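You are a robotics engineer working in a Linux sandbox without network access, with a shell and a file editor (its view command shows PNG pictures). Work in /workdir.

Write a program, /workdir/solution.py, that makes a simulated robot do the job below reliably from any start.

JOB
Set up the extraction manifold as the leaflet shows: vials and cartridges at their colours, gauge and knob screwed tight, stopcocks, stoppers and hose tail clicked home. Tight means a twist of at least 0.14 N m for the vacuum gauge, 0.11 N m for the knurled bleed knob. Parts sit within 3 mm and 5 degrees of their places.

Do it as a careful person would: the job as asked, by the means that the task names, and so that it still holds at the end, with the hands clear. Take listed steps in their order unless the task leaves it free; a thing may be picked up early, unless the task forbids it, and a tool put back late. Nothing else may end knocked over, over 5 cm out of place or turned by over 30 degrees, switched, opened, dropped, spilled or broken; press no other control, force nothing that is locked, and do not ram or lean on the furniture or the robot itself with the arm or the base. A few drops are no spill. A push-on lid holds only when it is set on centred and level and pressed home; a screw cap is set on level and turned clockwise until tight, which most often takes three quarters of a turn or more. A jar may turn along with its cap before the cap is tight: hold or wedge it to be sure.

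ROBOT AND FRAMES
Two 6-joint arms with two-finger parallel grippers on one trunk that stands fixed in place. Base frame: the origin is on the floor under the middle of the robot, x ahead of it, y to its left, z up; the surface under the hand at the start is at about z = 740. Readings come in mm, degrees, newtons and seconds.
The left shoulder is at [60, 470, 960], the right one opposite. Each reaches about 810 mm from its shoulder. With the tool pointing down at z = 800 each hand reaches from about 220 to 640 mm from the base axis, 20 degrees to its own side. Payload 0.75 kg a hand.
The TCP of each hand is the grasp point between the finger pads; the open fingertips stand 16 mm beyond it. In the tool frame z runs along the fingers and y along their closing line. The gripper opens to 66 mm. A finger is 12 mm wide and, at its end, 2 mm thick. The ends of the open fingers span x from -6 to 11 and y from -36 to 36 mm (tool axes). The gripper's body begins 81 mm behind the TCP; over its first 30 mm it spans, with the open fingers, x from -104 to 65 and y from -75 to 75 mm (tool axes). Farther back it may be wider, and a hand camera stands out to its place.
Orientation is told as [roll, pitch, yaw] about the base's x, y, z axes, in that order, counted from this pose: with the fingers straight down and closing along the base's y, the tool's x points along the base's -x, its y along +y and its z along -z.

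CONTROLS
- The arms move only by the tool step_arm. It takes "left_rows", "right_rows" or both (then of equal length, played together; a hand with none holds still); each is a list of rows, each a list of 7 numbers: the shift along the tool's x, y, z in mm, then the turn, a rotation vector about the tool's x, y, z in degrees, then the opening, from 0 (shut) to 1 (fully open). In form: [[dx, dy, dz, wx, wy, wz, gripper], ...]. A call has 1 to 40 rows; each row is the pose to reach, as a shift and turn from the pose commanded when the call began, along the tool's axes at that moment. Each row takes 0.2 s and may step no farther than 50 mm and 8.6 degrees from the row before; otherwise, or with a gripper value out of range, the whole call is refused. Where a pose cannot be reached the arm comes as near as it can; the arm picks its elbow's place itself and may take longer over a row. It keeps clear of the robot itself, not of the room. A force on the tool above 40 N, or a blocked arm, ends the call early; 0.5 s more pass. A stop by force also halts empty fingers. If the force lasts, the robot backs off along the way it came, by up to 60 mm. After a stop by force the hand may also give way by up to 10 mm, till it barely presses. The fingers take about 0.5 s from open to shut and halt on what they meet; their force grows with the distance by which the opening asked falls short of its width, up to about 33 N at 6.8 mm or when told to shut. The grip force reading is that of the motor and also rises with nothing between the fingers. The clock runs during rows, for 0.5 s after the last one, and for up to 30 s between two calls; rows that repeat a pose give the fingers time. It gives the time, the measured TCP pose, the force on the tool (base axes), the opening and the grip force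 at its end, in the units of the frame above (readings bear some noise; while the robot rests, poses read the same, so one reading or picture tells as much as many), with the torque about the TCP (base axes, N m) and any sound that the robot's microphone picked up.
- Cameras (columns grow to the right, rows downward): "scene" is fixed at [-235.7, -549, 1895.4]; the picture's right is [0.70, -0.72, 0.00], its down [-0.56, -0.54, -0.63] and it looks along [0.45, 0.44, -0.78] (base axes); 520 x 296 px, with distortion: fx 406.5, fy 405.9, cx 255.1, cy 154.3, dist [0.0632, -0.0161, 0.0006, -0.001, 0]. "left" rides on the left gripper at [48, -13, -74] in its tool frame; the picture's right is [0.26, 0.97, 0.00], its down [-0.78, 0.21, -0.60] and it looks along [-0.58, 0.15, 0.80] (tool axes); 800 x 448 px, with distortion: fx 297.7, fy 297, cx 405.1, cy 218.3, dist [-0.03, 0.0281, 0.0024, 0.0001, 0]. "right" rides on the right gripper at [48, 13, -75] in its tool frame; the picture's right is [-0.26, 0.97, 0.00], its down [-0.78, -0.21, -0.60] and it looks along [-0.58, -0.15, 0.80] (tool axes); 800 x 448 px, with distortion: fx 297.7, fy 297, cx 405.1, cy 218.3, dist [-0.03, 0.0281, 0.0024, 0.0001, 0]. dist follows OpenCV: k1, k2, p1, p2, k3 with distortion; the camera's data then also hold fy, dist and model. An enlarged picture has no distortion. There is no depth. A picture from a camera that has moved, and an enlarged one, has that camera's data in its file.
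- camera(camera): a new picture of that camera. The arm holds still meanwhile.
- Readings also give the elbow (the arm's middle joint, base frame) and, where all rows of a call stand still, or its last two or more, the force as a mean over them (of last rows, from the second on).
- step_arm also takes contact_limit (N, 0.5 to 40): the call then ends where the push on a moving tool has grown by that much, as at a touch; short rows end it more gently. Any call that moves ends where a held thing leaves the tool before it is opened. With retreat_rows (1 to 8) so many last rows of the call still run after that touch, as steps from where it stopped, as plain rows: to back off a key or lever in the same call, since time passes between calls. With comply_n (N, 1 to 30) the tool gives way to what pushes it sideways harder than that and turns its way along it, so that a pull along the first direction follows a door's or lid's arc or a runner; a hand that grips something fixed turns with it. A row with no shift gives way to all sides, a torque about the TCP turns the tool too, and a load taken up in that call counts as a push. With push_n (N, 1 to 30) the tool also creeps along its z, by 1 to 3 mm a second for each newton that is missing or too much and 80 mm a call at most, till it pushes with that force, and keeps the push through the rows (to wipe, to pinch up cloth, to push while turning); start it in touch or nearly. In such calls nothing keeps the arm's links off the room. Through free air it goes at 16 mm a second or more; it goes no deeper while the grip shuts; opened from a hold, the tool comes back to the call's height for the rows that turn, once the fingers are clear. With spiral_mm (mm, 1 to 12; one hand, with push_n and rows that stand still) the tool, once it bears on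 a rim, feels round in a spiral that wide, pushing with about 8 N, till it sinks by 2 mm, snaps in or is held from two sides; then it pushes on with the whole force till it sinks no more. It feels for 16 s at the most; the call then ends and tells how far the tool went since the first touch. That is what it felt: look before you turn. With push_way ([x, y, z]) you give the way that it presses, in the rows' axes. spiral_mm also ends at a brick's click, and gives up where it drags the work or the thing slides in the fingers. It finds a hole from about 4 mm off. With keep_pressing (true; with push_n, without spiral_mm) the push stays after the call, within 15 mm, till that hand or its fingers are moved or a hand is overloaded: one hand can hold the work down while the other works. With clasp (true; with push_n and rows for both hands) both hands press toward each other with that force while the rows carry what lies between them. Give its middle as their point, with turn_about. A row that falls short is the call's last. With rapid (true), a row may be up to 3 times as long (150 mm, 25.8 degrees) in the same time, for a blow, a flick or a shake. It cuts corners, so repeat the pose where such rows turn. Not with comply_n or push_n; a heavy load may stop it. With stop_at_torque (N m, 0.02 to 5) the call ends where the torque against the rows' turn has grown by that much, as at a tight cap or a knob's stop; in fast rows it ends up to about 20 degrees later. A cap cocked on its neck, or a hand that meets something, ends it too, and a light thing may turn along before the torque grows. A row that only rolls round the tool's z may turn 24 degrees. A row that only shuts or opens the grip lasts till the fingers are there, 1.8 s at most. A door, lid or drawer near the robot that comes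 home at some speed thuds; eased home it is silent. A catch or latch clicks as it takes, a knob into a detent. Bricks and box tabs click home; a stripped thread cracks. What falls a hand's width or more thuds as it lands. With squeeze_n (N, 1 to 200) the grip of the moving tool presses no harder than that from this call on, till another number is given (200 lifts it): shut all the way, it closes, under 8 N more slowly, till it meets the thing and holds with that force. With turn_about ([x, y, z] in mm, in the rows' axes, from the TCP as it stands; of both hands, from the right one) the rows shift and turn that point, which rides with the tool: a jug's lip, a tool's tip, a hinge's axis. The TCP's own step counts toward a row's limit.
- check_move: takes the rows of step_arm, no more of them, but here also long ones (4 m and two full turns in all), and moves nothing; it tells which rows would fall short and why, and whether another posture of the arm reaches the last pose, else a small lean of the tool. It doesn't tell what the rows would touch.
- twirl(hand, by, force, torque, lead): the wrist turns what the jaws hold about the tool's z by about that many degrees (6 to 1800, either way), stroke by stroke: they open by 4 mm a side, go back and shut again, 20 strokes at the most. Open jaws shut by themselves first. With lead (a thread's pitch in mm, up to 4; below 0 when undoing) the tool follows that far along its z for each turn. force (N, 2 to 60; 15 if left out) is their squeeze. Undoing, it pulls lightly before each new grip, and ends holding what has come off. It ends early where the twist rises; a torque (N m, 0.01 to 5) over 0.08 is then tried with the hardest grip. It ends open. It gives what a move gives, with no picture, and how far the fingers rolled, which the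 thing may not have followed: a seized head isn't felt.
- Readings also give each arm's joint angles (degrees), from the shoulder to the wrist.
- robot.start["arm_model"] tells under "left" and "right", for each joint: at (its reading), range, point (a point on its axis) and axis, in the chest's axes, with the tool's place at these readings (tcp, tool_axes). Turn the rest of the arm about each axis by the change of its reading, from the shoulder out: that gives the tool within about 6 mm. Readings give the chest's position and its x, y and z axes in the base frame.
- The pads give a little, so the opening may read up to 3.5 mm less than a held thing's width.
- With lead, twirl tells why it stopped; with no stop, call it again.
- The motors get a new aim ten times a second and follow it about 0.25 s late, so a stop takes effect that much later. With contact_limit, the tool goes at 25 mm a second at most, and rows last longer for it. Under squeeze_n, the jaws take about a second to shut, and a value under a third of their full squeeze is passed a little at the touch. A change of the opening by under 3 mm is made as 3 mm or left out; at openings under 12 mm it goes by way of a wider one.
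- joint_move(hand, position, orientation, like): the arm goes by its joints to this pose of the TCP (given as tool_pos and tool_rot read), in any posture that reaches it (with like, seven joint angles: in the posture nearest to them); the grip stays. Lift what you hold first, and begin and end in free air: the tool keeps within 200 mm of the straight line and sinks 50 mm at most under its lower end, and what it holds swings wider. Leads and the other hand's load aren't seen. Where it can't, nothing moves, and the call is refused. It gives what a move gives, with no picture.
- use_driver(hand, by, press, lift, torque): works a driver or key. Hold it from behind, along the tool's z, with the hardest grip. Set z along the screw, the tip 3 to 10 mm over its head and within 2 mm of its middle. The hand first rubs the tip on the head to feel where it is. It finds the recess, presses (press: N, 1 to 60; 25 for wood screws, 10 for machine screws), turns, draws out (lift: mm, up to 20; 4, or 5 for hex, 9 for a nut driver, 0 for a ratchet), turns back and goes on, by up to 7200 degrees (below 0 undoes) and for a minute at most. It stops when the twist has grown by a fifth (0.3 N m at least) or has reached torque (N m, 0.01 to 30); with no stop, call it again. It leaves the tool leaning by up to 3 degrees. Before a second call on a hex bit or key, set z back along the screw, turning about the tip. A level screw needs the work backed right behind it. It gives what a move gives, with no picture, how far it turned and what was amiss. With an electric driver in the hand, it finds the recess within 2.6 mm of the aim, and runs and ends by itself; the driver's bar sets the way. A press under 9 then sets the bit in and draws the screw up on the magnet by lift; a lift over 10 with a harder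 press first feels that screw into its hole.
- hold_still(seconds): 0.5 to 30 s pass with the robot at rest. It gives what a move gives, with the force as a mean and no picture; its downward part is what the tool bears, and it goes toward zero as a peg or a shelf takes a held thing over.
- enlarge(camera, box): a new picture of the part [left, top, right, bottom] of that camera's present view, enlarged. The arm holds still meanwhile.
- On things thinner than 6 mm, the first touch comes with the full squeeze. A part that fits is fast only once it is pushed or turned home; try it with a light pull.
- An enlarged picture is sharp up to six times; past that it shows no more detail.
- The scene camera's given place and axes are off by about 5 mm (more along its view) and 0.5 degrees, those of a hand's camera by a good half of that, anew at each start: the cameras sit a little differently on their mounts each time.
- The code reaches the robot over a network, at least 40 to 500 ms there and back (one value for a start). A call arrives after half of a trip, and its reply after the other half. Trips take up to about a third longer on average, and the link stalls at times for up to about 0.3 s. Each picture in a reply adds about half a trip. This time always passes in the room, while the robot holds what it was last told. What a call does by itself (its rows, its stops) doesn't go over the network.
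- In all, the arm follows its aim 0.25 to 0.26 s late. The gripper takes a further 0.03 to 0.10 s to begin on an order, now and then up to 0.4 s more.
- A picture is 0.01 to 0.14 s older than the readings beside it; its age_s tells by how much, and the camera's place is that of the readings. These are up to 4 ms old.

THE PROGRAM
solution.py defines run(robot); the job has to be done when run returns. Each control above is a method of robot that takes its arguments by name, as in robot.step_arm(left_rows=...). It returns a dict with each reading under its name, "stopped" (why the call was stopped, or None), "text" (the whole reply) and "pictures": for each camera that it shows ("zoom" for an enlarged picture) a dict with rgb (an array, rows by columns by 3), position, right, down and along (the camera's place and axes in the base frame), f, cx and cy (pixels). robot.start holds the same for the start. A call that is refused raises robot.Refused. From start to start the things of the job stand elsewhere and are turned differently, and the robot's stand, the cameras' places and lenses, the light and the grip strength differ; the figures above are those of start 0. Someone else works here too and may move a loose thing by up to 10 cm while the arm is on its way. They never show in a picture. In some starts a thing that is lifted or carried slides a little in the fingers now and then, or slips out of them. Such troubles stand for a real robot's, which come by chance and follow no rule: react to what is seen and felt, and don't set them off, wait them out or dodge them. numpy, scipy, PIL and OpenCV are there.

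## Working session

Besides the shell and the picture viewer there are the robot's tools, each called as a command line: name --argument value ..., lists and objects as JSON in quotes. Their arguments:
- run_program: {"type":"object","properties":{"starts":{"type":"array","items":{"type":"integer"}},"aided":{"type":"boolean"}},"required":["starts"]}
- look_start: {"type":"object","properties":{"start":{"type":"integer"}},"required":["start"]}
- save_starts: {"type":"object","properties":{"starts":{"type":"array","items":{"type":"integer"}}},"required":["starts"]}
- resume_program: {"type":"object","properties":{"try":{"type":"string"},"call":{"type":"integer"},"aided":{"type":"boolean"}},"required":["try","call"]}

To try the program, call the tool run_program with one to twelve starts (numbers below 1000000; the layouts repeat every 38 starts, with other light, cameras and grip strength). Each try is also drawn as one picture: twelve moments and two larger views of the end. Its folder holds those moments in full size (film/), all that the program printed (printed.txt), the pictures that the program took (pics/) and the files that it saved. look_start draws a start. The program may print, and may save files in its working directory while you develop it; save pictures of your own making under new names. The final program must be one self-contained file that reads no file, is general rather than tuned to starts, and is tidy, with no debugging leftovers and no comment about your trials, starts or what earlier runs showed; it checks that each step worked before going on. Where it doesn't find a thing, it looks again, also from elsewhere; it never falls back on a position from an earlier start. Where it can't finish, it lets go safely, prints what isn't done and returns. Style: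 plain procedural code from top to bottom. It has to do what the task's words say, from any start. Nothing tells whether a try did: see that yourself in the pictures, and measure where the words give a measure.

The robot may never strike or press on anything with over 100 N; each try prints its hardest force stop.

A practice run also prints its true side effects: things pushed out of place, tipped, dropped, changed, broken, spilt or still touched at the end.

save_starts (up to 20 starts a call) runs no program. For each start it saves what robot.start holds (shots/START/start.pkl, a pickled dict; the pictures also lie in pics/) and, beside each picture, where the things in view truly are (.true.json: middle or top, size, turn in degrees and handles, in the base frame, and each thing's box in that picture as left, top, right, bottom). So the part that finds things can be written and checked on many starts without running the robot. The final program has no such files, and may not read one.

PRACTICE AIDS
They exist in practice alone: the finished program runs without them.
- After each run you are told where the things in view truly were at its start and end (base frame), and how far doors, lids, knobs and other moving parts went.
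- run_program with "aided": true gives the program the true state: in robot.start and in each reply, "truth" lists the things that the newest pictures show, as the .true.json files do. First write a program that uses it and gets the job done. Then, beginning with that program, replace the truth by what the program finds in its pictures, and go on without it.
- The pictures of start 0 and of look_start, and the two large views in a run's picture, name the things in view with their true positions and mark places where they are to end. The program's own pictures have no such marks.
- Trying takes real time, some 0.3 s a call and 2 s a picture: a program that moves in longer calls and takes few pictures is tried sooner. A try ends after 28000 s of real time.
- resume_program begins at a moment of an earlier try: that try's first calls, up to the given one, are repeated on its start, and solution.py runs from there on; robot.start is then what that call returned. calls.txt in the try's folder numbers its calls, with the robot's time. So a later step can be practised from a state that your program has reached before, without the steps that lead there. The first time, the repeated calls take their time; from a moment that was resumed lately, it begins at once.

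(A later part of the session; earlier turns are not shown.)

```bash
cd /workdir; cat src/00_head.py src/10_maths.py src/20_shapes.py
```

```text
"""Sets up the extraction manifold: fittings, carrier, vials, cover, stoppers, stopcocks, cartridges."""
from functools import lru_cache
from types import SimpleNamespace as Record

import cv2
import numpy as np
from scipy.spatial.transform import Rotation

S = Record()  # all that is known of the robot and the bench; run() fills it


class Trouble(Exception):
    """A step did not work out."""


# ------------------------------------------------------------------ poses (4 x 4, mm and radians)

DEG = np.pi / 180
EX, EY, EZ = np.eye(3)


def unit(v):
    v = np.asarray(v, float)
    return v / (np.linalg.norm(v, axis=-1, keepdims=True) + 1e-12)


def norm(v):
    return np.linalg.norm(v, axis=-1)


def dot(a, b):
    return (a * b).sum(-1)


def turn(v):
    """Rotation matrices from rotation vectors."""
    v = np.asarray(v, float)
    if v.ndim == 1:
        return cv2.Rodrigues(v)[0]
    return Rotation.from_rotvec(v.reshape(-1, 3)).as_matrix().reshape(v.shape + (3,))


def turn_vector(R):
    if R.ndim == 2:
        return Rotation.from_matrix(R).as_rotvec()
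    return Rotation.from_matrix(R.reshape(-1, 3, 3)).as_rotvec().reshape(R.shape[:-1])


def about(axis, angle):
    """Rotation matrices about the x (0), y (1) or z (2) axis."""
    c, s = np.cos(angle), np.sin(angle)
    R = np.zeros(np.shape(angle) + (3, 3))
    i, j = (axis + 1) % 3, (axis + 2) % 3
    R[..., axis, axis] = 1
    R[..., i, i] = R[..., j, j] = c
    R[..., j, i], R[..., i, j] = s, -s
    return R


def pose(R=np.eye(3), p=np.zeros(3)):
    R, p = np.asarray(R, float), np.asarray(p, float)
    T = np.zeros(np.broadcast_shapes(R.shape[:-2], p.shape[:-1]) + (4, 4))
    T[..., :3, :3], T[..., :3, 3], T[..., 3, 3] = R, p, 1
    return T


def shift(x, y, z):
    return pose(p=[x, y, z])


def level(x, y, z, yaw):
    return pose(about(2, yaw), np.stack(np.broadcast_arrays(x, y, z), -1))


def yaw_of(T):
    return np.arctan2(T[..., 1, 0], T[..., 0, 0])


def inv(T):
    R = np.swapaxes(T[..., :3, :3], -1, -2)
    return pose(R, -(R @ T[..., :3, 3:])[..., 0])


def apply(T, X):
    """Points X (n x 3, or one point) carried by the pose or poses T."""
    X = np.asarray(X, float)
    if X.ndim == 1:
        return T[..., :3, :3] @ X + T[..., :3, 3]
    return X @ np.swapaxes(T[..., :3, :3], -1, -2) + T[..., None, :3, 3]


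def nudge(d):
    """A pose from a shift and a rotation vector."""
    d = np.asarray(d, float)
    return pose(turn(d[..., 3:]), d[..., :3])


def gap(A, B):
    """The shift and rotation vector that lead from A to B, in A's axes."""
    D = inv(A) @ B
    return np.concatenate([D[..., :3, 3], turn_vector(D[..., :3, :3])], -1)


def wrap(a):
    return (a + np.pi) % (2 * np.pi) - np.pi


def angle_between(a, b):
    return np.arccos(np.clip(dot(unit(a), unit(b)), -1, 1))


def swing(a, b):
    """The least rotation that takes direction a to direction b."""
    axis = np.cross(a, b)
    if norm(axis) < 1e-9:
        axis = np.cross(a, [.36, .48, .8])
    return turn(unit(axis) * angle_between(a, b))


# ------------------------------------------------------------------ the arms' geometry

HANDS = ("left", "right")
OTHER = {"left": "right", "right": "left"}
SIDE = {"left": 1, "right": -1}
SHOULDER = {h: np.array([60., 470. * SIDE[h], 960.]) for h in HANDS}
UPPER_ARM, FOREARM, HAND_LENGTH = np.array([59.55, 0, 300]), 300., 199.7
JOINT_AXES = (2, 1, 1, 2, 1, 2)
TOOL_DOWN = np.diag([-1., 1, -1])
FULL_OPENING = 66.


def chain(hand, q):
    """For joint angles q: a point on each joint's axis, the axes, and the tool's pose."""
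    q = np.asarray(q, float)
    R, frames = np.eye(3), []
    for k, axis in enumerate(JOINT_AXES):
        R = R @ about(axis, q[..., k])
        frames.append(R)
    elbow = SHOULDER[hand] + frames[1] @ UPPER_ARM
    wrist = elbow + FOREARM * frames[2][..., 2]
    shoulder = SHOULDER[hand] + 0 * elbow
    points = np.stack([shoulder, shoulder, elbow, wrist, wrist, wrist], -2)
    axes = np.stack([F[..., axis] for F, axis in zip(frames, JOINT_AXES)], -2)
    return points, axes, pose(R, wrist + HAND_LENGTH * R[..., 2])


def forward(hand, q):
    return chain(hand, q)[2]


def jacobian(hand, q):
    points, axes, T = chain(hand, q)
    return np.vstack([np.cross(axes, T[:3, 3] - points).T, axes.T])


def backward(hand, T):
    """Joint angles for tool poses T, with the wrist bent downward; NaN where out of reach."""
    d = T[..., :3, 3] - HAND_LENGTH * T[..., :3, 2] - SHOULDER[hand]
    upper, slant = norm(UPPER_ARM), np.arctan2(UPPER_ARM[0], UPPER_ARM[2])
    c = (dot(d, d) - upper ** 2 - FOREARM ** 2) / (2 * upper * FOREARM)
    bend = np.arccos(np.where(abs(c) <= 1, c, np.nan))
    waist = np.arctan2(d[..., 1], d[..., 0])
    lean = (np.arctan2(np.hypot(d[..., 0], d[..., 1]), d[..., 2]) - slant
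            - np.arctan2(FOREARM * np.sin(bend), upper + FOREARM * np.cos(bend)))
    M = about(1, -(lean + bend + slant)) @ about(2, -waist) @ T[..., :3, :3]
    return np.stack([waist, lean, bend + slant, np.arctan2(M[..., 1, 2], M[..., 0, 2]),
                     np.arccos(np.clip(M[..., 2, 2], -1, 1)), np.arctan2(M[..., 2, 1], -M[..., 2, 0])], -1)


def flipped(q):
    """The same tool pose with the wrist bent the other way."""
    return np.concatenate([q[..., :3], wrap(q[..., 3:4] + np.pi), -q[..., 4:5], wrap(q[..., 5:] + np.pi)], -1)


def backward_near(hand, T, near):
    q = backward(hand, T)
    other = flipped(q)
    return np.where((norm(wrap(q - near)) <= norm(wrap(other - near)))[..., None], q, other)


def weight_torque(hand, q):
    """Roughly what the arm's own weight asks of each joint, in N m."""
    points, axes, T = chain(hand, q)
    shoulder, elbow, wrist = points[..., 1, :], points[..., 2, :], points[..., 3, :]
    masses = ((.8, (shoulder + elbow) / 2, 2), (.6, .45 * elbow + .55 * wrist, 3),
              (.9, wrist + 80 * T[..., :3, 2] - 10 * T[..., :3, 0], 6))
    torque = 0
    for kg, centre, carriers in masses:
        lever = centre[..., None, :] - points
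        moment = lever[..., 0] * axes[..., 1] - lever[..., 1] * axes[..., 0]
        torque = torque + kg * .00981 * moment * (np.arange(6) < carriers)
    return torque


# ------------------------------------------------------------------ the shapes of things

TABLE = 740.
COLOUR_PLACES = {"red": -84., "yellow": -40., "green": 40., "blue": 84.}
CIRCLE = 1.002 * np.stack([np.cos(np.arange(36) * 10 * DEG), np.sin(np.arange(36) * 10 * DEG)], 1)


def piece(stuff, *layers):
    """A convex piece of one material (None: not looked for), spanned by outlines (n x 2) at heights."""
    points = np.vstack([np.c_[outline, np.full(len(outline), z)] for outline, z in layers])
    least, most = points.min(0), points.max(0)
    return Record(stuff=stuff, points=points, low=least[2], high=most[2], least=least, most=most, middle=(least + most) / 2,
                  half=(most - least) / 2, round=len(layers[0][0]) == len(CIRCLE), solid=most[2] > least[2])


def hollow(outline):
    """A piece that is seen but not touched."""
    outline.solid = False
    return outline


def drum(stuff, *profile, at=(0, 0)):
    """A round piece from pairs of radius and height."""
    return piece(stuff, *[(CIRCLE * radius + at, z) for radius, z in profile])


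def oblong(length, width, at=(0, 0), corner=0.):
    signs = np.array([[1, 1], [-1, 1], [-1, -1], [1, -1]])
    if corner == 0:
        return signs * [length / 2, width / 2] + at
    arc = CIRCLE[0:10:3] * corner + [length / 2 - corner, width / 2 - corner]
    return np.vstack([arc * s for s in signs]) + at


def finger(side, width):
    """One finger of a gripper that is so far open, in the tool's frame: its blade and its knuckle."""
    def layer(x0, x1, y0, y1, z):
        return oblong(x1 - x0, y1 - y0, ((x0 + x1) / 2, side * (width + y0 + y1) / 2)), z
    waist = layer(-21.3, 18, 5, 25.7, -38)
    knuckle = [layer(-26, 21.6 + 12 * np.cos(a), 6, 31, -57 - 12 * np.sin(a)) for a in np.arange(-3, 3) * .5]
    return [piece("black", layer(-2.7, 7.2, -.1, 1.7, 16.5), waist), piece("black", layer(-21.3, 10, 5, 25.7, -38), *knuckle)]


def plate(stuff, length, width, low, high, bevel, corner=0., at=(0, 0)):
    inner, outer = oblong(length - 2 * bevel, width - 2 * bevel, at, corner), oblong(length, width, at, corner)
    return piece(stuff, (inner, low), (outer, low + bevel), (outer, high - bevel), (inner, high))


def colour_squares(length, width, y, z):
    return [piece(colour, (oblong(length, width, (x, y)), z)) for colour, x in COLOUR_PLACES.items()]


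def block(length, width, low, high, at=(0, 0), stuff=None):
    return piece(stuff, (oblong(length, width, at), low), (oblong(length, width, at), high))


def lattice(length, width, columns, rows, at=(0, 0), rim=False):
    points = np.stack(np.meshgrid(np.linspace(-.5, .5, columns), np.linspace(-.5, .5, rows)), -1).reshape(-1, 2)
    return points[(abs(points).max(1) > .49) | (not rim)] * [length, width] + at


PORTS = {colour: (x, 0.) for colour, x in COLOUR_PLACES.items()}
SPARE_PORTS = [(-62., 36.), (62., 36.)]
STUDS = {"gauge": (180.3, 28.2), "knob": (162.3, -32.), "hose tail": (208.3, -32.)}
TRAY_HOLES = [(x, y) for y in (90, 30) for x in (-66, -22, 22, 66)] + [(-66, -30), (-22, -30)]
TRAY_PEGS = [(50, -75), (-66, -88), (-16, -88)]
TRAY_TOP, BLOCK_TOP, RIM, COVER_TOP, COVER_UNDERSIDE, PORT_TOP, CARRIER_TOP = 18., 40., 115., 38., 26., 48., 42.


def spigot(stuff, length):
    return drum(stuff, (1.5, 0), (2.35, .9), (2.35, length))


def cartridge(colour):
    return [drum(colour, (11.45, 42.8), (11.45, 69.8)), drum("pale", (11.25, 10), (11.25, 42.8)), spigot("pale", 10),
            drum("clear", (11.25, 69.8), (11.25, 83.4)), drum("clear", (13.5, 83.4), (13.5, 85))]


def vial(colour):
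    return [drum(colour, (14.3, 43), (14.3, 77)), drum("clear", (14, 0), (14, 43)), drum("clear", (14, 77), (14, 92))]


SHAPES = {
    "chamber": [piece("block", *[(oblong(107.4 - 2 * b, 109.6 - 2 * b, (174.5, 0), 1.5), z) for b, z in ((0, .3), (0, 37.2), (2.9, 40))]),
                *[drum("brass", (3.8, BLOCK_TOP), (3.8, 49.5), (2.5, 50.9), at=STUDS[k]) for k in ("gauge", "knob")],
                drum("clear", (2.9, BLOCK_TOP), (2.9, 48.5), (1.9, 49.5), at=STUDS["hose tail"]),
                hollow(plate("clear", 240, 110, .5, 114.4, 1.1, 4.5)),
                block(240, 110, 0, 8), *[block(240, 5, 0, RIM, (0, y)) for y in (-52.5, 52.5)],
                *[block(5, 110, 0, RIM, (x, 0)) for x in (-117.5, 117.5)]],
    "cover": [plate("white", 240, 110, COVER_UNDERSIDE, COVER_TOP, 1.8), *colour_squares(26, 24, -36, COVER_TOP + .1),
              drum("black", (11.9, COVER_TOP + .2), (11.9, 61.5), (9.5, 64)),
              *[drum("hole", (2.6, COVER_TOP + 8.7), at=at) for at in [*PORTS.values(), *SPARE_PORTS]],
              *[drum(None, (6, COVER_TOP), (6, PORT_TOP), at=at) for at in [*PORTS.values(), *SPARE_PORTS]],
              block(220, 90, 0, COVER_UNDERSIDE)],
    "carrier": [plate("white", 220, 90, CARRIER_TOP - .8, CARRIER_TOP, .3, 6), *colour_squares(26, 18, -31, CARRIER_TOP + .01),
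                drum("pale", (9, CARRIER_TOP + .02), (9, 94), (7, 96)), block(220, 90, 0, CARRIER_TOP)],
    "tray": [plate("tray", 180, 240, 3.6, TRAY_TOP, .1, 8), *[drum("black", (3.05, TRAY_TOP - 1.2), at=at) for at in TRAY_HOLES],
             block(180, 240, 0, 4),
             *[drum(None, (3, TRAY_TOP), (3, TRAY_TOP + 10), at=at) for at in TRAY_PEGS]],
    "leaflet": [block(420, 297, -1, 0, stuff="pale"), block(420, 297, -70, -1)],
    "stopcock": [drum("pale", (5.95, 8), (5.95, 37.5), (5.4, 38)), spigot("pale", 8),
                 block(5.2, 4.3, 14.9, 20.1, (0, -8.15), "orange"), block(4, 3.5, 8.5, 26.5, (0, -12.05), "orange")],
    "stopper": [drum("black", (6.5, 8), (6.5, 24.3), (4.8, 26)), spigot("black", 8)],
    "hose tail": [drum("clear", (7.2, 0), (8, .8), (8, 13.6), (7.2, 14.4)), drum("clear", (4, 14.4), (4, 20.3)),
                  *[drum("clear", (5, z), (3.5, z + 5.9)) for z in (20.3, 26.2, 32.1)]],
    "knob": [drum("brass", (13.05, 12.5), (13.05, 22), (11, 24)), drum("brass", (8.6, 0), (8.6, 12.5))],
    "gauge": [drum("black", (22, 15.6), (22, 35.7), (20.7, 37)), drum("pale", (19.55, 37.01)), drum("brass", (7.8, 0), (7.8, 15.6))],
    **{colour + " cartridge": cartridge(colour) for colour in COLOUR_PLACES},
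    **{colour + " vial": vial(colour) for colour in COLOUR_PLACES},
}
LEAFLET_LEAN = about(0, 63 * DEG)
# What the large things look like from above: groups of material, weight, height and points.
PATTERNS = {
    "chamber": [("block", 1, BLOCK_TOP, lattice(70, 85, 4, 4, (178, 0))),
                ("table", .7, BLOCK_TOP, np.r_[lattice(70, 150, 3, 2, (180, 0)), lattice(0, 80, 1, 3, (248, 0))]),
                ("brass", .4, BLOCK_TOP + 7, [STUDS["gauge"]]), ("brass", .4, BLOCK_TOP + 7, [STUDS["knob"]]),
                ("glass", .3, 60, lattice(180, 60, 4, 2))],
    "cover": [("white", 1, COVER_TOP, lattice(225, 98, 6, 3, rim=True)),
              ("white", -1, COVER_TOP, lattice(270, 140, 6, 3, rim=True)), ("black", .4, 55, [(0, 0)]),
              *[(colour, .4, COVER_TOP, [(x, -36)]) for colour, x in COLOUR_PLACES.items()]],
    "carrier": [("white", 1, CARRIER_TOP, lattice(208, 78, 6, 3, rim=True)),
                ("white", -1, CARRIER_TOP, lattice(245, 115, 6, 3, rim=True)), ("black", -.8, 55, [(0, 0)]),
                *[(colour, .4, CARRIER_TOP, [(x, -31)]) for colour, x in COLOUR_PLACES.items()]],
    "tray": [("tray", 1, TRAY_TOP, lattice(160, 220, 5, 6)), ("table", .7, TRAY_TOP, lattice(215, 275, 5, 6, rim=True))],
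    "leaflet": [*[("pale", .25, 132.3 + y * np.sin(63 * DEG), lattice(400, 0, 9, 1, (0, y * np.cos(63 * DEG))))
                  for y in (-138, -70, 30, 138)],
                ("table", .5, 0, lattice(400, 0, 9, 1, (0, -82))), ("pale", -.4, 30, lattice(450, 0, 2, 1, (0, -52)))],
}


def rest(kind, name, tilt, roll=0., sunk=0.):
    """A way for a part to rest: its pose over the spot below its middle, with its top leaning toward x."""
    R = about(1, tilt * DEG) @ about(2, roll * DEG)
    X = np.vstack([p.points for p in SHAPES[kind]]) @ R.T
    middle = R @ [0, 0, HEIGHT[kind] / 2]
    return Record(name=name, T=pose(R, [-middle[0], -middle[1], -X[:, 2].min() - sunk]), sunk=sunk,
                  round=tilt in (0, 180) and kind != "stopcock")


def family(kind):
    return kind.split()[-1] if kind.split()[0] in COLOUR_PLACES else kind


PLATES = ("chamber", "tray", "cover", "carrier")
HEIGHT = {kind: max(p.high for p in shape) for kind, shape in SHAPES.items()}
STANCES = {
    "vial": [("upright", 0), ("lying", 90)],
    "cartridge": [("upright", 0), ("plugged", 0, 0, 10), ("lying", 88.3), ("inverted", 180)],
    "stopcock": [("plugged", 0, 0, 8), ("lying", 90, 19), ("lying", 90, 161)],
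    "stopper": [("plugged", 0, 0, 8), ("lying", 90), ("inverted", 180)],
    "gauge": [("upright", 0), ("inverted", 180), ("leaning", 50), ("lying", 90)],
    "knob": [("upright", 0), ("inverted", 180), ("lying", 90), ("leaning", 67)],
    "hose tail": [("upright", 0), ("lying", 90), ("leaning", 97)],
}
RESTS = {kind: [rest(kind, *stance) for stance in STANCES[family(kind)]] for kind in SHAPES if family(kind) in STANCES}
PART_COUNTS = {kind: {"stopcock": 4, "stopper": 2}.get(kind, 1) for kind in RESTS}
```

```bash
cd /workdir; cat src/30_views.py src/40_calib.py
```

```text
# ------------------------------------------------------------------ pictures

TABLE_TINT = np.array([140., 165., 190.])
# For each material, as seen where the table has the tint above: the ranges of
# log brightness, log (red / green) and log (blue / green), and how fast the likeness falls outside them.
MATERIALS = {
    "table": [((4.75, 5.45, .15), (-.21, -.135, .025), (.11, .17, .025))],
    "tray": [((4.45, 4.8, .1), (-.1, -.04, .025), (.06, .12, .025)), ((3.7, 4.45, .12), (-.125, -.06, .02), (.02, .13, .02))],
    "block": [((4.8, 5.25, .12), (-.09, -.02, .025), (.03, .09, .025)), ((4.05, 4.8, .1), (-.13, -.07, .02), (.05, .13, .02))],
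    "white": [((5.15, 6., .2), (-.05, .07, .025), (-.05, .05, .025))],
    "pale": [((4.6, 6., .2), (-.05, .07, .025), (-.06, .04, .025))],
    "clear": [((2., 6., .3), (-.05, .2, .025), (-.2, .04, .025))],
    "ground": [((4.5, 5.45, .12), (-.21, -.135, .025), (.11, .17, .025)), ((4.42, 4.8, .1), (-.1, -.055, .02), (.07, .12, .02))],
    "black": [((2., 4.1, .12), (-.12, .08, .05), (-.05, .16, .05)), ((4.1, 4.45, .08), (-.05, .02, .015), (0, .06, .015))],
    "hole": [((2., 5., .2), (-.1, .1, .06), (-.1, .15, .06))],
    "glass": [((4.5, 5.4, .2), (-.16, -.05, .025), (.02, .1, .025))],
    "red": [((4., 5.4, .2), (.55, 1.6, .15), (-.15, .25, .07))],
    "orange": [((4., 5.4, .2), (.35, .9, .1), (-.8, -.22, .07))],
    "yellow": [((4.3, 5.5, .2), (.05, .3, .07), (-1.8, -.6, .18))],
    "brass": [((2.9, 5.6, .2), (.05, .35, .07), (-1.3, -.35, .12))],
    "green": [((3.8, 5.2, .2), (-1.4, -.45, .12), (-.7, -.2, .1))],
    "blue": [((3.8, 5.2, .2), (-.8, -.2, .1), (.45, 1.2, .1))],
}
STUFF = {name: k for k, name in enumerate(MATERIALS)}
AROUND = np.array([STUFF["table" if name in ("tray", "block") else "ground"] for name in STUFF])


def learn_colours(hand, gain):
    """Tabulates, for a camera with this cast, how much each colour looks like each material."""
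    rgb = np.indices((64, 64, 64), np.float32).reshape(3, -1) * 4 + 1.5
    r, g, b = rgb * np.float32(gain)[:, None] + 12
    tinted = np.maximum(np.clip((250 - rgb.max(0)) / 10, 0, 1), rgb.min(0) < 205)
    tones = np.log((r + g + b) / 3), tinted * np.log(r / g), tinted * np.log(b / g)
    table = []
    for looks in MATERIALS.values():
        beyond = np.min([sum(((t - t.clip(low, high)) / fall) ** 2 for t, (low, high, fall) in zip(tones, ranges))
                         for ranges in looks], 0)
        table.append((255 / (1 + .25 * beyond) ** 2).astype(np.uint8))
    S.gain[hand] = gain
    S.likeness[hand] = np.array(table)


def colour_codes(rgb):
    levels = rgb.astype(np.int32) >> 2
    return levels[..., 0] << 12 | levels[..., 1] << 6 | levels[..., 2]


def suits(hand, codes, inner, outer):
    """From -1 to 1: how much more colours look like the inner material than like the outer one."""
    return (S.likeness[hand][inner, codes] - S.likeness[hand][outer, codes].astype(np.float32)) / 255


def make_view(hand, picture, q, width):
    """A picture without distortion, with the arm's state and a mask of the fingers."""
    rgb, f = np.ascontiguousarray(picture["rgb"]), float(picture["f"])
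    centre = np.array([picture["cx"], picture["cy"]], float)
    blank = np.zeros(rgb.shape[:2], np.uint8)
    if np.any(picture.get("dist", 0)):
        lens, plain = (np.array([[f, 0, centre[0]], [0, fy, centre[1]], [0, 0, 1]]) for fy in (picture.get("fy", f), f))
        maps = cv2.initUndistortRectifyMap(lens, np.array(picture["dist"], float), None, plain, blank.shape[::-1], cv2.CV_32F)
        rgb = cv2.remap(rgb, *maps, cv2.INTER_CUBIC, borderMode=cv2.BORDER_REPLICATE)
        blank = cv2.remap(blank, *maps, cv2.INTER_NEAREST, borderValue=1)
    view = Record(hand=hand, rgb=rgb, blank=blank, f=f, centre=centre, q=np.array(q), width=width, maps={})
    view.hidden = finger_mask(view, (-1, 1), 3)
    return view


def pixels(view, X):
    """Where points, given in the camera's frame, lie in the picture."""
    return X[..., :2] / np.maximum(X[..., 2:], 1.) * view.f + view.centre


def sample(image, uv):
    uv = np.asarray(uv, np.float32)
    flat = uv.reshape(-1, uv.shape[-2], 2)
    values = cv2.remap(image, flat[..., 0], flat[..., 1], cv2.INTER_LINEAR, borderMode=cv2.BORDER_REPLICATE)
    return values.reshape(uv.shape[:-1] + image.shape[2:])


def look_up(image, uv, outside):
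    u, v = np.moveaxis(np.rint(uv).astype(int), -1, 0)
    inside = (u >= 2) & (u < image.shape[1] - 2) & (v >= 2) & (v < image.shape[0] - 2)
    return np.where(inside, image[v * inside, u * inside], outside)


def back_to_front(pieces, eye):
    least, most = np.array([p.least for p in pieces]), np.array([p.most for p in pieces])
    beyond = least[:, None] >= most - .005
    before = (beyond & (eye > most)).any(2) | (beyond.transpose(1, 0, 2) & (eye < least)).any(2)
    before = before & ~before.T | ((most[:, 2] == least[:, 2]) & (eye[2] > most[:, 2]))[:, None] & (np.arange(len(pieces)) == 0)
    before[0, 0] = False
    left, order = list(range(len(pieces))), []
    while left:
        order.append(pieces[left.pop(int(before[left][:, left].sum(1).argmin()))])
    return order


def paint(view, T, shape):
    """Draws a shape whose pose in the camera's frame is T: which piece each pixel shows, and their outlines."""
    order = back_to_front([p for p in shape if p.stuff], inv(T)[:3, 3])
    labels, outlines = np.zeros(view.rgb.shape[:2], np.uint8), []
    for p in order:
        X = apply(T, p.points)
        ahead = X[:, 2] > 4
        if ahead.sum() < 3:
            continue
        uv = pixels(view, X[ahead])
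        hull = cv2.convexHull(uv.astype(np.float32), returnPoints=False)[:, 0]
        outlines.append((p.stuff, p.points[ahead][hull], uv[hull]))
        cv2.fillConvexPoly(labels, np.rint(uv[hull].clip(-2e4, 2e4) * 16).astype(np.int32), len(outlines), shift=4)
    return labels, outlines


def finger_mask(view, sides, margin):
    shape = [p for side in sides for p in finger(side, view.width)]
    mask = (paint(view, inv(mount(view.hand)), shape)[0] > 0).astype(np.uint8)
    return cv2.dilate(mask, np.ones((2 * margin + 1,) * 2, np.uint8)) | view.blank


def outline_marks(view, T, shape, spacing):
    """Points along the edges that the shape should show, with their outward normals and both sides' materials."""
    labels, outlines = paint(view, T, shape)
    found = []
    for k, (stuff, X, uv) in enumerate(outlines):
        X, uv = np.vstack([X, X[:1]]), np.vstack([uv, uv[:1]])
        steps = np.diff(uv, axis=0)
        way = np.r_[0, np.cumsum(norm(steps))]
        count = int(np.clip(way[-1] / spacing, 10, 600))
        at = (np.arange(count) + .5) * way[-1] / count
        side = np.minimum(np.searchsorted(way, at) - 1, len(steps) - 1)
        share = ((at - way[side]) / (norm(steps)[side] + 1e-9))[:, None]
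        found.append(np.c_[X[side] * (1 - share) + X[side + 1] * share, unit(steps[side] @ [[0, -1], [1, 0]]),
                           np.full(count, k + 1)])
    found = np.vstack(found) if found else np.zeros((0, 6))
    X, normal, label = found[:, :3], found[:, 3:5], found[:, 5].astype(int)
    uv = pixels(view, apply(T, X))
    inner, outer = look_up(labels, uv - 1.5 * normal, 255), look_up(labels, uv + 1.5 * normal, 255)
    stuffs = np.full(256, -1)
    stuffs[1:len(outlines) + 1] = [STUFF[o[0]] for o in outlines]
    keep = (inner == label) & (outer < label) & (stuffs[inner] != stuffs[outer]) & (look_up(view.hidden, uv, 1) == 0)
    inner, outer = stuffs[inner[keep]], stuffs[outer[keep]]
    return X[keep], uv[keep], normal[keep], inner, np.where(outer < 0, AROUND[inner], outer)


def find_edges(view, T, shape, reach):
    """Seeks each expected edge within reach (pixels) along its normal."""
    X, uv, normal, inner, outer = outline_marks(view, T, shape, max(5., min(reach, 10)))
    edges = Record(X=X, normal=normal, target=uv, weight=np.zeros(len(X)), offset=np.zeros(len(X)))
    if len(X) == 0:
        return edges
    step = max(.5, reach / 12)
    pad, half = max(2, int(round(2.5 / step)) + 1), max(1, int(round(1 / step)))
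    s = np.arange(-int(reach / step) - pad, int(reach / step) + pad + 1) * step
    track = uv[:, None] + normal[:, None] * s[:, None]
    along = (normal @ [[0, 1], [-1, 0]])[:, None] * 1.2
    rgb = sum(sample(view.rgb, track + k * along).astype(np.float32) for k in (-1, 0, 1)) / 3
    fit = suits(view.hand, colour_codes(rgb), inner[:, None], outer[:, None])
    shut = look_up(view.hidden, track, 1) > 0
    rgb *= S.gain[view.hand].astype(np.float32)
    slope, light_slope = (norm((v[:, 2 * half:] - v[:, :-2 * half])[:, pad - half:half - pad]) for v in (rgb, rgb ** 1.5))
    change = np.clip(fit[:, :-2 * pad] - fit[:, 2 * pad:], 0, 1.2) * (fit[:, :-2 * pad] > -.3)
    farther = np.maximum.accumulate(np.pad(slope, ((0, 0), (0, pad + half)))[:, ::-1], 1)[:, ::-1][:, pad + half:]
    outermost = (outer == STUFF["ground"]) * np.select([inner == STUFF["clear"], inner == STUFF["black"]], [1, .45])
    change = np.maximum(change, outermost[:, None] / (1 + (farther / 12) ** 2))
    change = change * ~(shut[:, :-2 * pad] | shut[:, 2 * pad:])
    s = s[pad:-pad]
    best = (change * slope / (slope + 30) / (1 + .5 * (s / reach) ** 2)).argmax(1)
    near = abs(s - s[best][:, None]) <= max(1.6, step)
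    mass = (np.maximum(light_slope - .6 * (light_slope * near).max(1)[:, None], 0) + 1e-9) * near
    edges.offset = (mass * s).sum(1) / mass.sum(1)
    edges.target = uv + normal * edges.offset[:, None]
    edges.weight = np.clip(change[np.arange(len(X)), best] * 2 - .2, 0, 1) * np.clip((slope * near).max(1) / 10 - .5, 0, 1)
    return edges


def edge_equations(view, T, edges):
    """How far the edges lie off, and how that changes with a small shift and turn of the thing in its own axes."""
    X = apply(T, edges.X)
    miss = dot(edges.target - pixels(view, X), edges.normal)
    pull = np.c_[edges.normal, -dot(edges.normal, X[:, :2]) / X[:, 2]] * (view.f / X[:, 2:]) @ T[:3, :3]
    return miss, np.c_[pull, np.cross(edges.X, pull)]


def fit_shape(views, cameras, shape, T, slack, reaches=(12, 6, 3, 2), play=0.):
    """Moves the pose T till the shape's edges meet those in the views.

    slack (6 x 6) is the covariance of T, and play (mm) is by how much the views may disagree. Gives the pose, the share of the edges
    that agree with it in each view, and how firmly they hold it (6 x 6)."""
    first, prior, girth = T, np.linalg.inv(slack), shape[0].half[:2].max()
    for reach in reaches:
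        found = [find_edges(v, inv(C) @ T, shape, reach) for v, C in zip(views, cameras)]
        for scale in (.6 * reach, .3 * reach, .18 * reach, .18 * reach):
            firmness, pull, shares, counts = np.zeros((6, 6)), np.zeros(6), [], []
            for v, C, edges in zip(views, cameras, found):
                miss, J = edge_equations(v, inv(C) @ T, edges)
                w = edges.weight / (1 + (miss / scale) ** 2) ** 1.5 / max(.6, .4 * reach) ** 2
                own, sight, blur = J.T @ (J * w[:, None]), apply(inv(T), C[:3, 3]), np.zeros((6, 6))
                blur[:3, :3] = np.eye(3) * (.6 * play) ** 2 + np.outer(sight, sight) * (.07 / girth) ** 2  # sizes are not exact
                trust = np.linalg.inv(np.eye(6) + own @ blur)
                firmness += trust @ own
                pull += trust @ J.T @ (w * miss)
                shares.append((edges.weight * (abs(miss) < 1 + v.f / 900 + play * v.f / norm(T[:3, 3] - C[:3, 3]))).sum() / (len(miss) + 3))
                counts.append(len(miss))
            T = T @ nudge(np.linalg.solve(firmness + prior, pull - prior @ gap(first, T)))
    return Record(T=T, shares=np.array(shares), counts=np.array(counts), firmness=firmness,
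                  share=np.dot(shares, counts) / (sum(counts) + 5))


def spread(T, place, angle, pivot=np.zeros(3)):
    """The covariance, in T's own axes, of shifts (mm) and turns about a pivot (degrees) along the axes that T is given in."""
    lever = np.eye(6)
    lever[:3, 3:] = np.cross(np.eye(3), pivot)
    R = lever @ np.kron(np.eye(2), T[:3, :3].T)
    return R @ np.diag(np.r_[np.broadcast_to(place, 3), np.broadcast_to(angle, 3) * DEG] ** 2) @ R.T


def masked(view, things):
    """The view with all that the things cover marked as hidden."""
    camera, hidden = inv(camera_of(view)), view.hidden
    for thing in things:
        hidden = hidden | cv2.dilate(np.minimum(paint(view, camera @ thing.T, thing.shape)[0], 1), np.ones((9, 9), np.uint8))
    return Record(**{**vars(view), "hidden": hidden, "maps": {}})


# ------------------------------------------------------------------ where the hands and cameras truly are

# For each arm: six joint offsets, three joints' give under weight, and the camera's shift and turn on its mount.
ARM_SLACK = np.r_[np.full(6, 3 * DEG), np.full(3, .25 * DEG), 4, 4, 6, np.full(3, .5 * DEG)]
GIVING_JOINTS = np.eye(6)[[1, 2, 4]]


def joint_errors(hand, q, errors=None):
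    errors = S.errors[hand] if errors is None else errors
    return errors[:6] + errors[6:9] @ GIVING_JOINTS * weight_torque(hand, q)


def true_tool(hand, q, errors=None):
    return forward(hand, q + joint_errors(hand, q, errors))


def mount(hand, errors=None):
    """The camera's pose in the tool's frame."""
    return S.given_mount[hand] @ nudge((S.errors[hand] if errors is None else errors)[9:])


def camera_of(view):
    return true_tool(view.hand, view.q) @ mount(view.hand)


def tool_reading(reply, hand):
    R = Rotation.from_euler("xyz", reply[hand + "_tool_rot"], degrees=True).as_matrix() @ TOOL_DOWN
    return pose(R, reply[hand + "_tool_pos"])


def joint_signs(hand):
    return np.array([-SIDE[hand], 1, 1, -SIDE[hand], 1, -SIDE[hand]]) * DEG


def joint_reading(reply, hand):
    """The joint angles that give the tool's pose as it is read."""
    q = np.array(reply[hand + "_joint angles"], float)[[0, 1, 3, 4, 5, 6]] * joint_signs(hand)
    read = tool_reading(reply, hand)
    weights = np.r_[np.ones(3), np.full(3, 1 / DEG)]
    T = forward(hand, q)
    miss = np.r_[read[:3, 3] - T[:3, 3], turn_vector(read[:3, :3] @ T[:3, :3].T)] * weights
    J = jacobian(hand, q) * weights[:, None]
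    return q + np.linalg.solve(J.T @ J + np.eye(6) / DEG ** 2, J.T @ miss)


def picture_pose(picture):
    u, _, v = np.linalg.svd(np.array([picture["right"], picture["down"], picture["along"]], float).T)
    return pose(u @ v, picture["position"])


def note_sighting(view, plate, seen, firmness):
    """Keeps a plate's pose as a camera saw it (plate None: the hand's own fingers), to calibrate with."""
    blur = spread(np.eye(4), .25, .07, inv(seen)[:3, 3]) if plate else spread(np.eye(4), .1, .3)
    values, axes = np.linalg.eigh(np.linalg.inv(np.linalg.inv(firmness + 1e-6 * np.eye(6)) + blur))
    S.sightings.append(Record(hand=view.hand, q=view.q, plate=plate, seen=seen, stay=plate and plate.stay,
                              weights=(axes * np.sqrt(values.clip(0))).T))


def calibrate(rounds=3):
    """Finds the arms' errors and the plates' poses that best explain all sightings."""
    stays = list({id(s.stay): s.stay for s in S.sightings if s.plate}.values())
    slot = {id(stay): k for k, stay in enumerate(stays)}
    size = len(ARM_SLACK)
    count = 2 * size + 6 * len(stays)
    for _ in range(rounds):
        normal, pull = np.zeros((count, count)), np.zeros(count)
        for k, hand in enumerate(HANDS):
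            own = slice(k * size, (k + 1) * size)
            normal[own, own] += np.diag(ARM_SLACK ** -2)
            pull[own] -= S.errors[hand] / ARM_SLACK ** 2
            group = [s for s in S.sightings if s.hand == hand]
            if not group:
                continue
            q, seen = np.array([s.q for s in group]), np.array([s.seen for s in group])
            loose = np.array([s.plate is not None for s in group])[:, None, None]
            places = np.array([s.stay.T if s.plate else np.eye(4) for s in group])

            def misses(errors):
                return gap(places, np.where(loose, true_tool(hand, q, errors), np.eye(4)) @ mount(hand, errors) @ seen)
            miss = misses(S.errors[hand])
            slopes = np.stack([(misses(S.errors[hand] + d) - miss) / d.sum() for d in np.diag(ARM_SLACK * 1e-3)], -1)
            for s, m, slope in zip(group, miss, slopes):
                J = np.zeros((6, count))
                J[:, own] = slope
                if s.plate:
                    J[:, 2 * size + 6 * slot[id(s.stay)]:][:, :6] = -np.eye(6)
                J, m = s.weights @ J, s.weights @ m
                s.misfit = norm(m)
                w = 1 / (1 + (s.misfit / 5) ** 2) if _ or S.calibrated else 1 / (1 + s.misfit / 5)
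                normal += w * J.T @ J
                pull -= w * J.T @ m
        for k, stay in enumerate(stays):
            own, prior = slice(2 * size + 6 * k, 2 * size + 6 * k + 6), np.linalg.inv(stay.slack)
            normal[own, own] += prior
            pull[own] -= prior @ gap(level(*stay.T[:2, 3], stay.height, yaw_of(stay.T)), stay.T)
        S.doubt = np.linalg.inv(normal)
        step = S.doubt @ pull
        for k, hand in enumerate(HANDS):
            S.errors[hand] = S.errors[hand] + step[k * size:(k + 1) * size]
        for k, stay in enumerate(stays):
            stay.T = stay.T @ nudge(step[2 * size + 6 * k:][:6])
```

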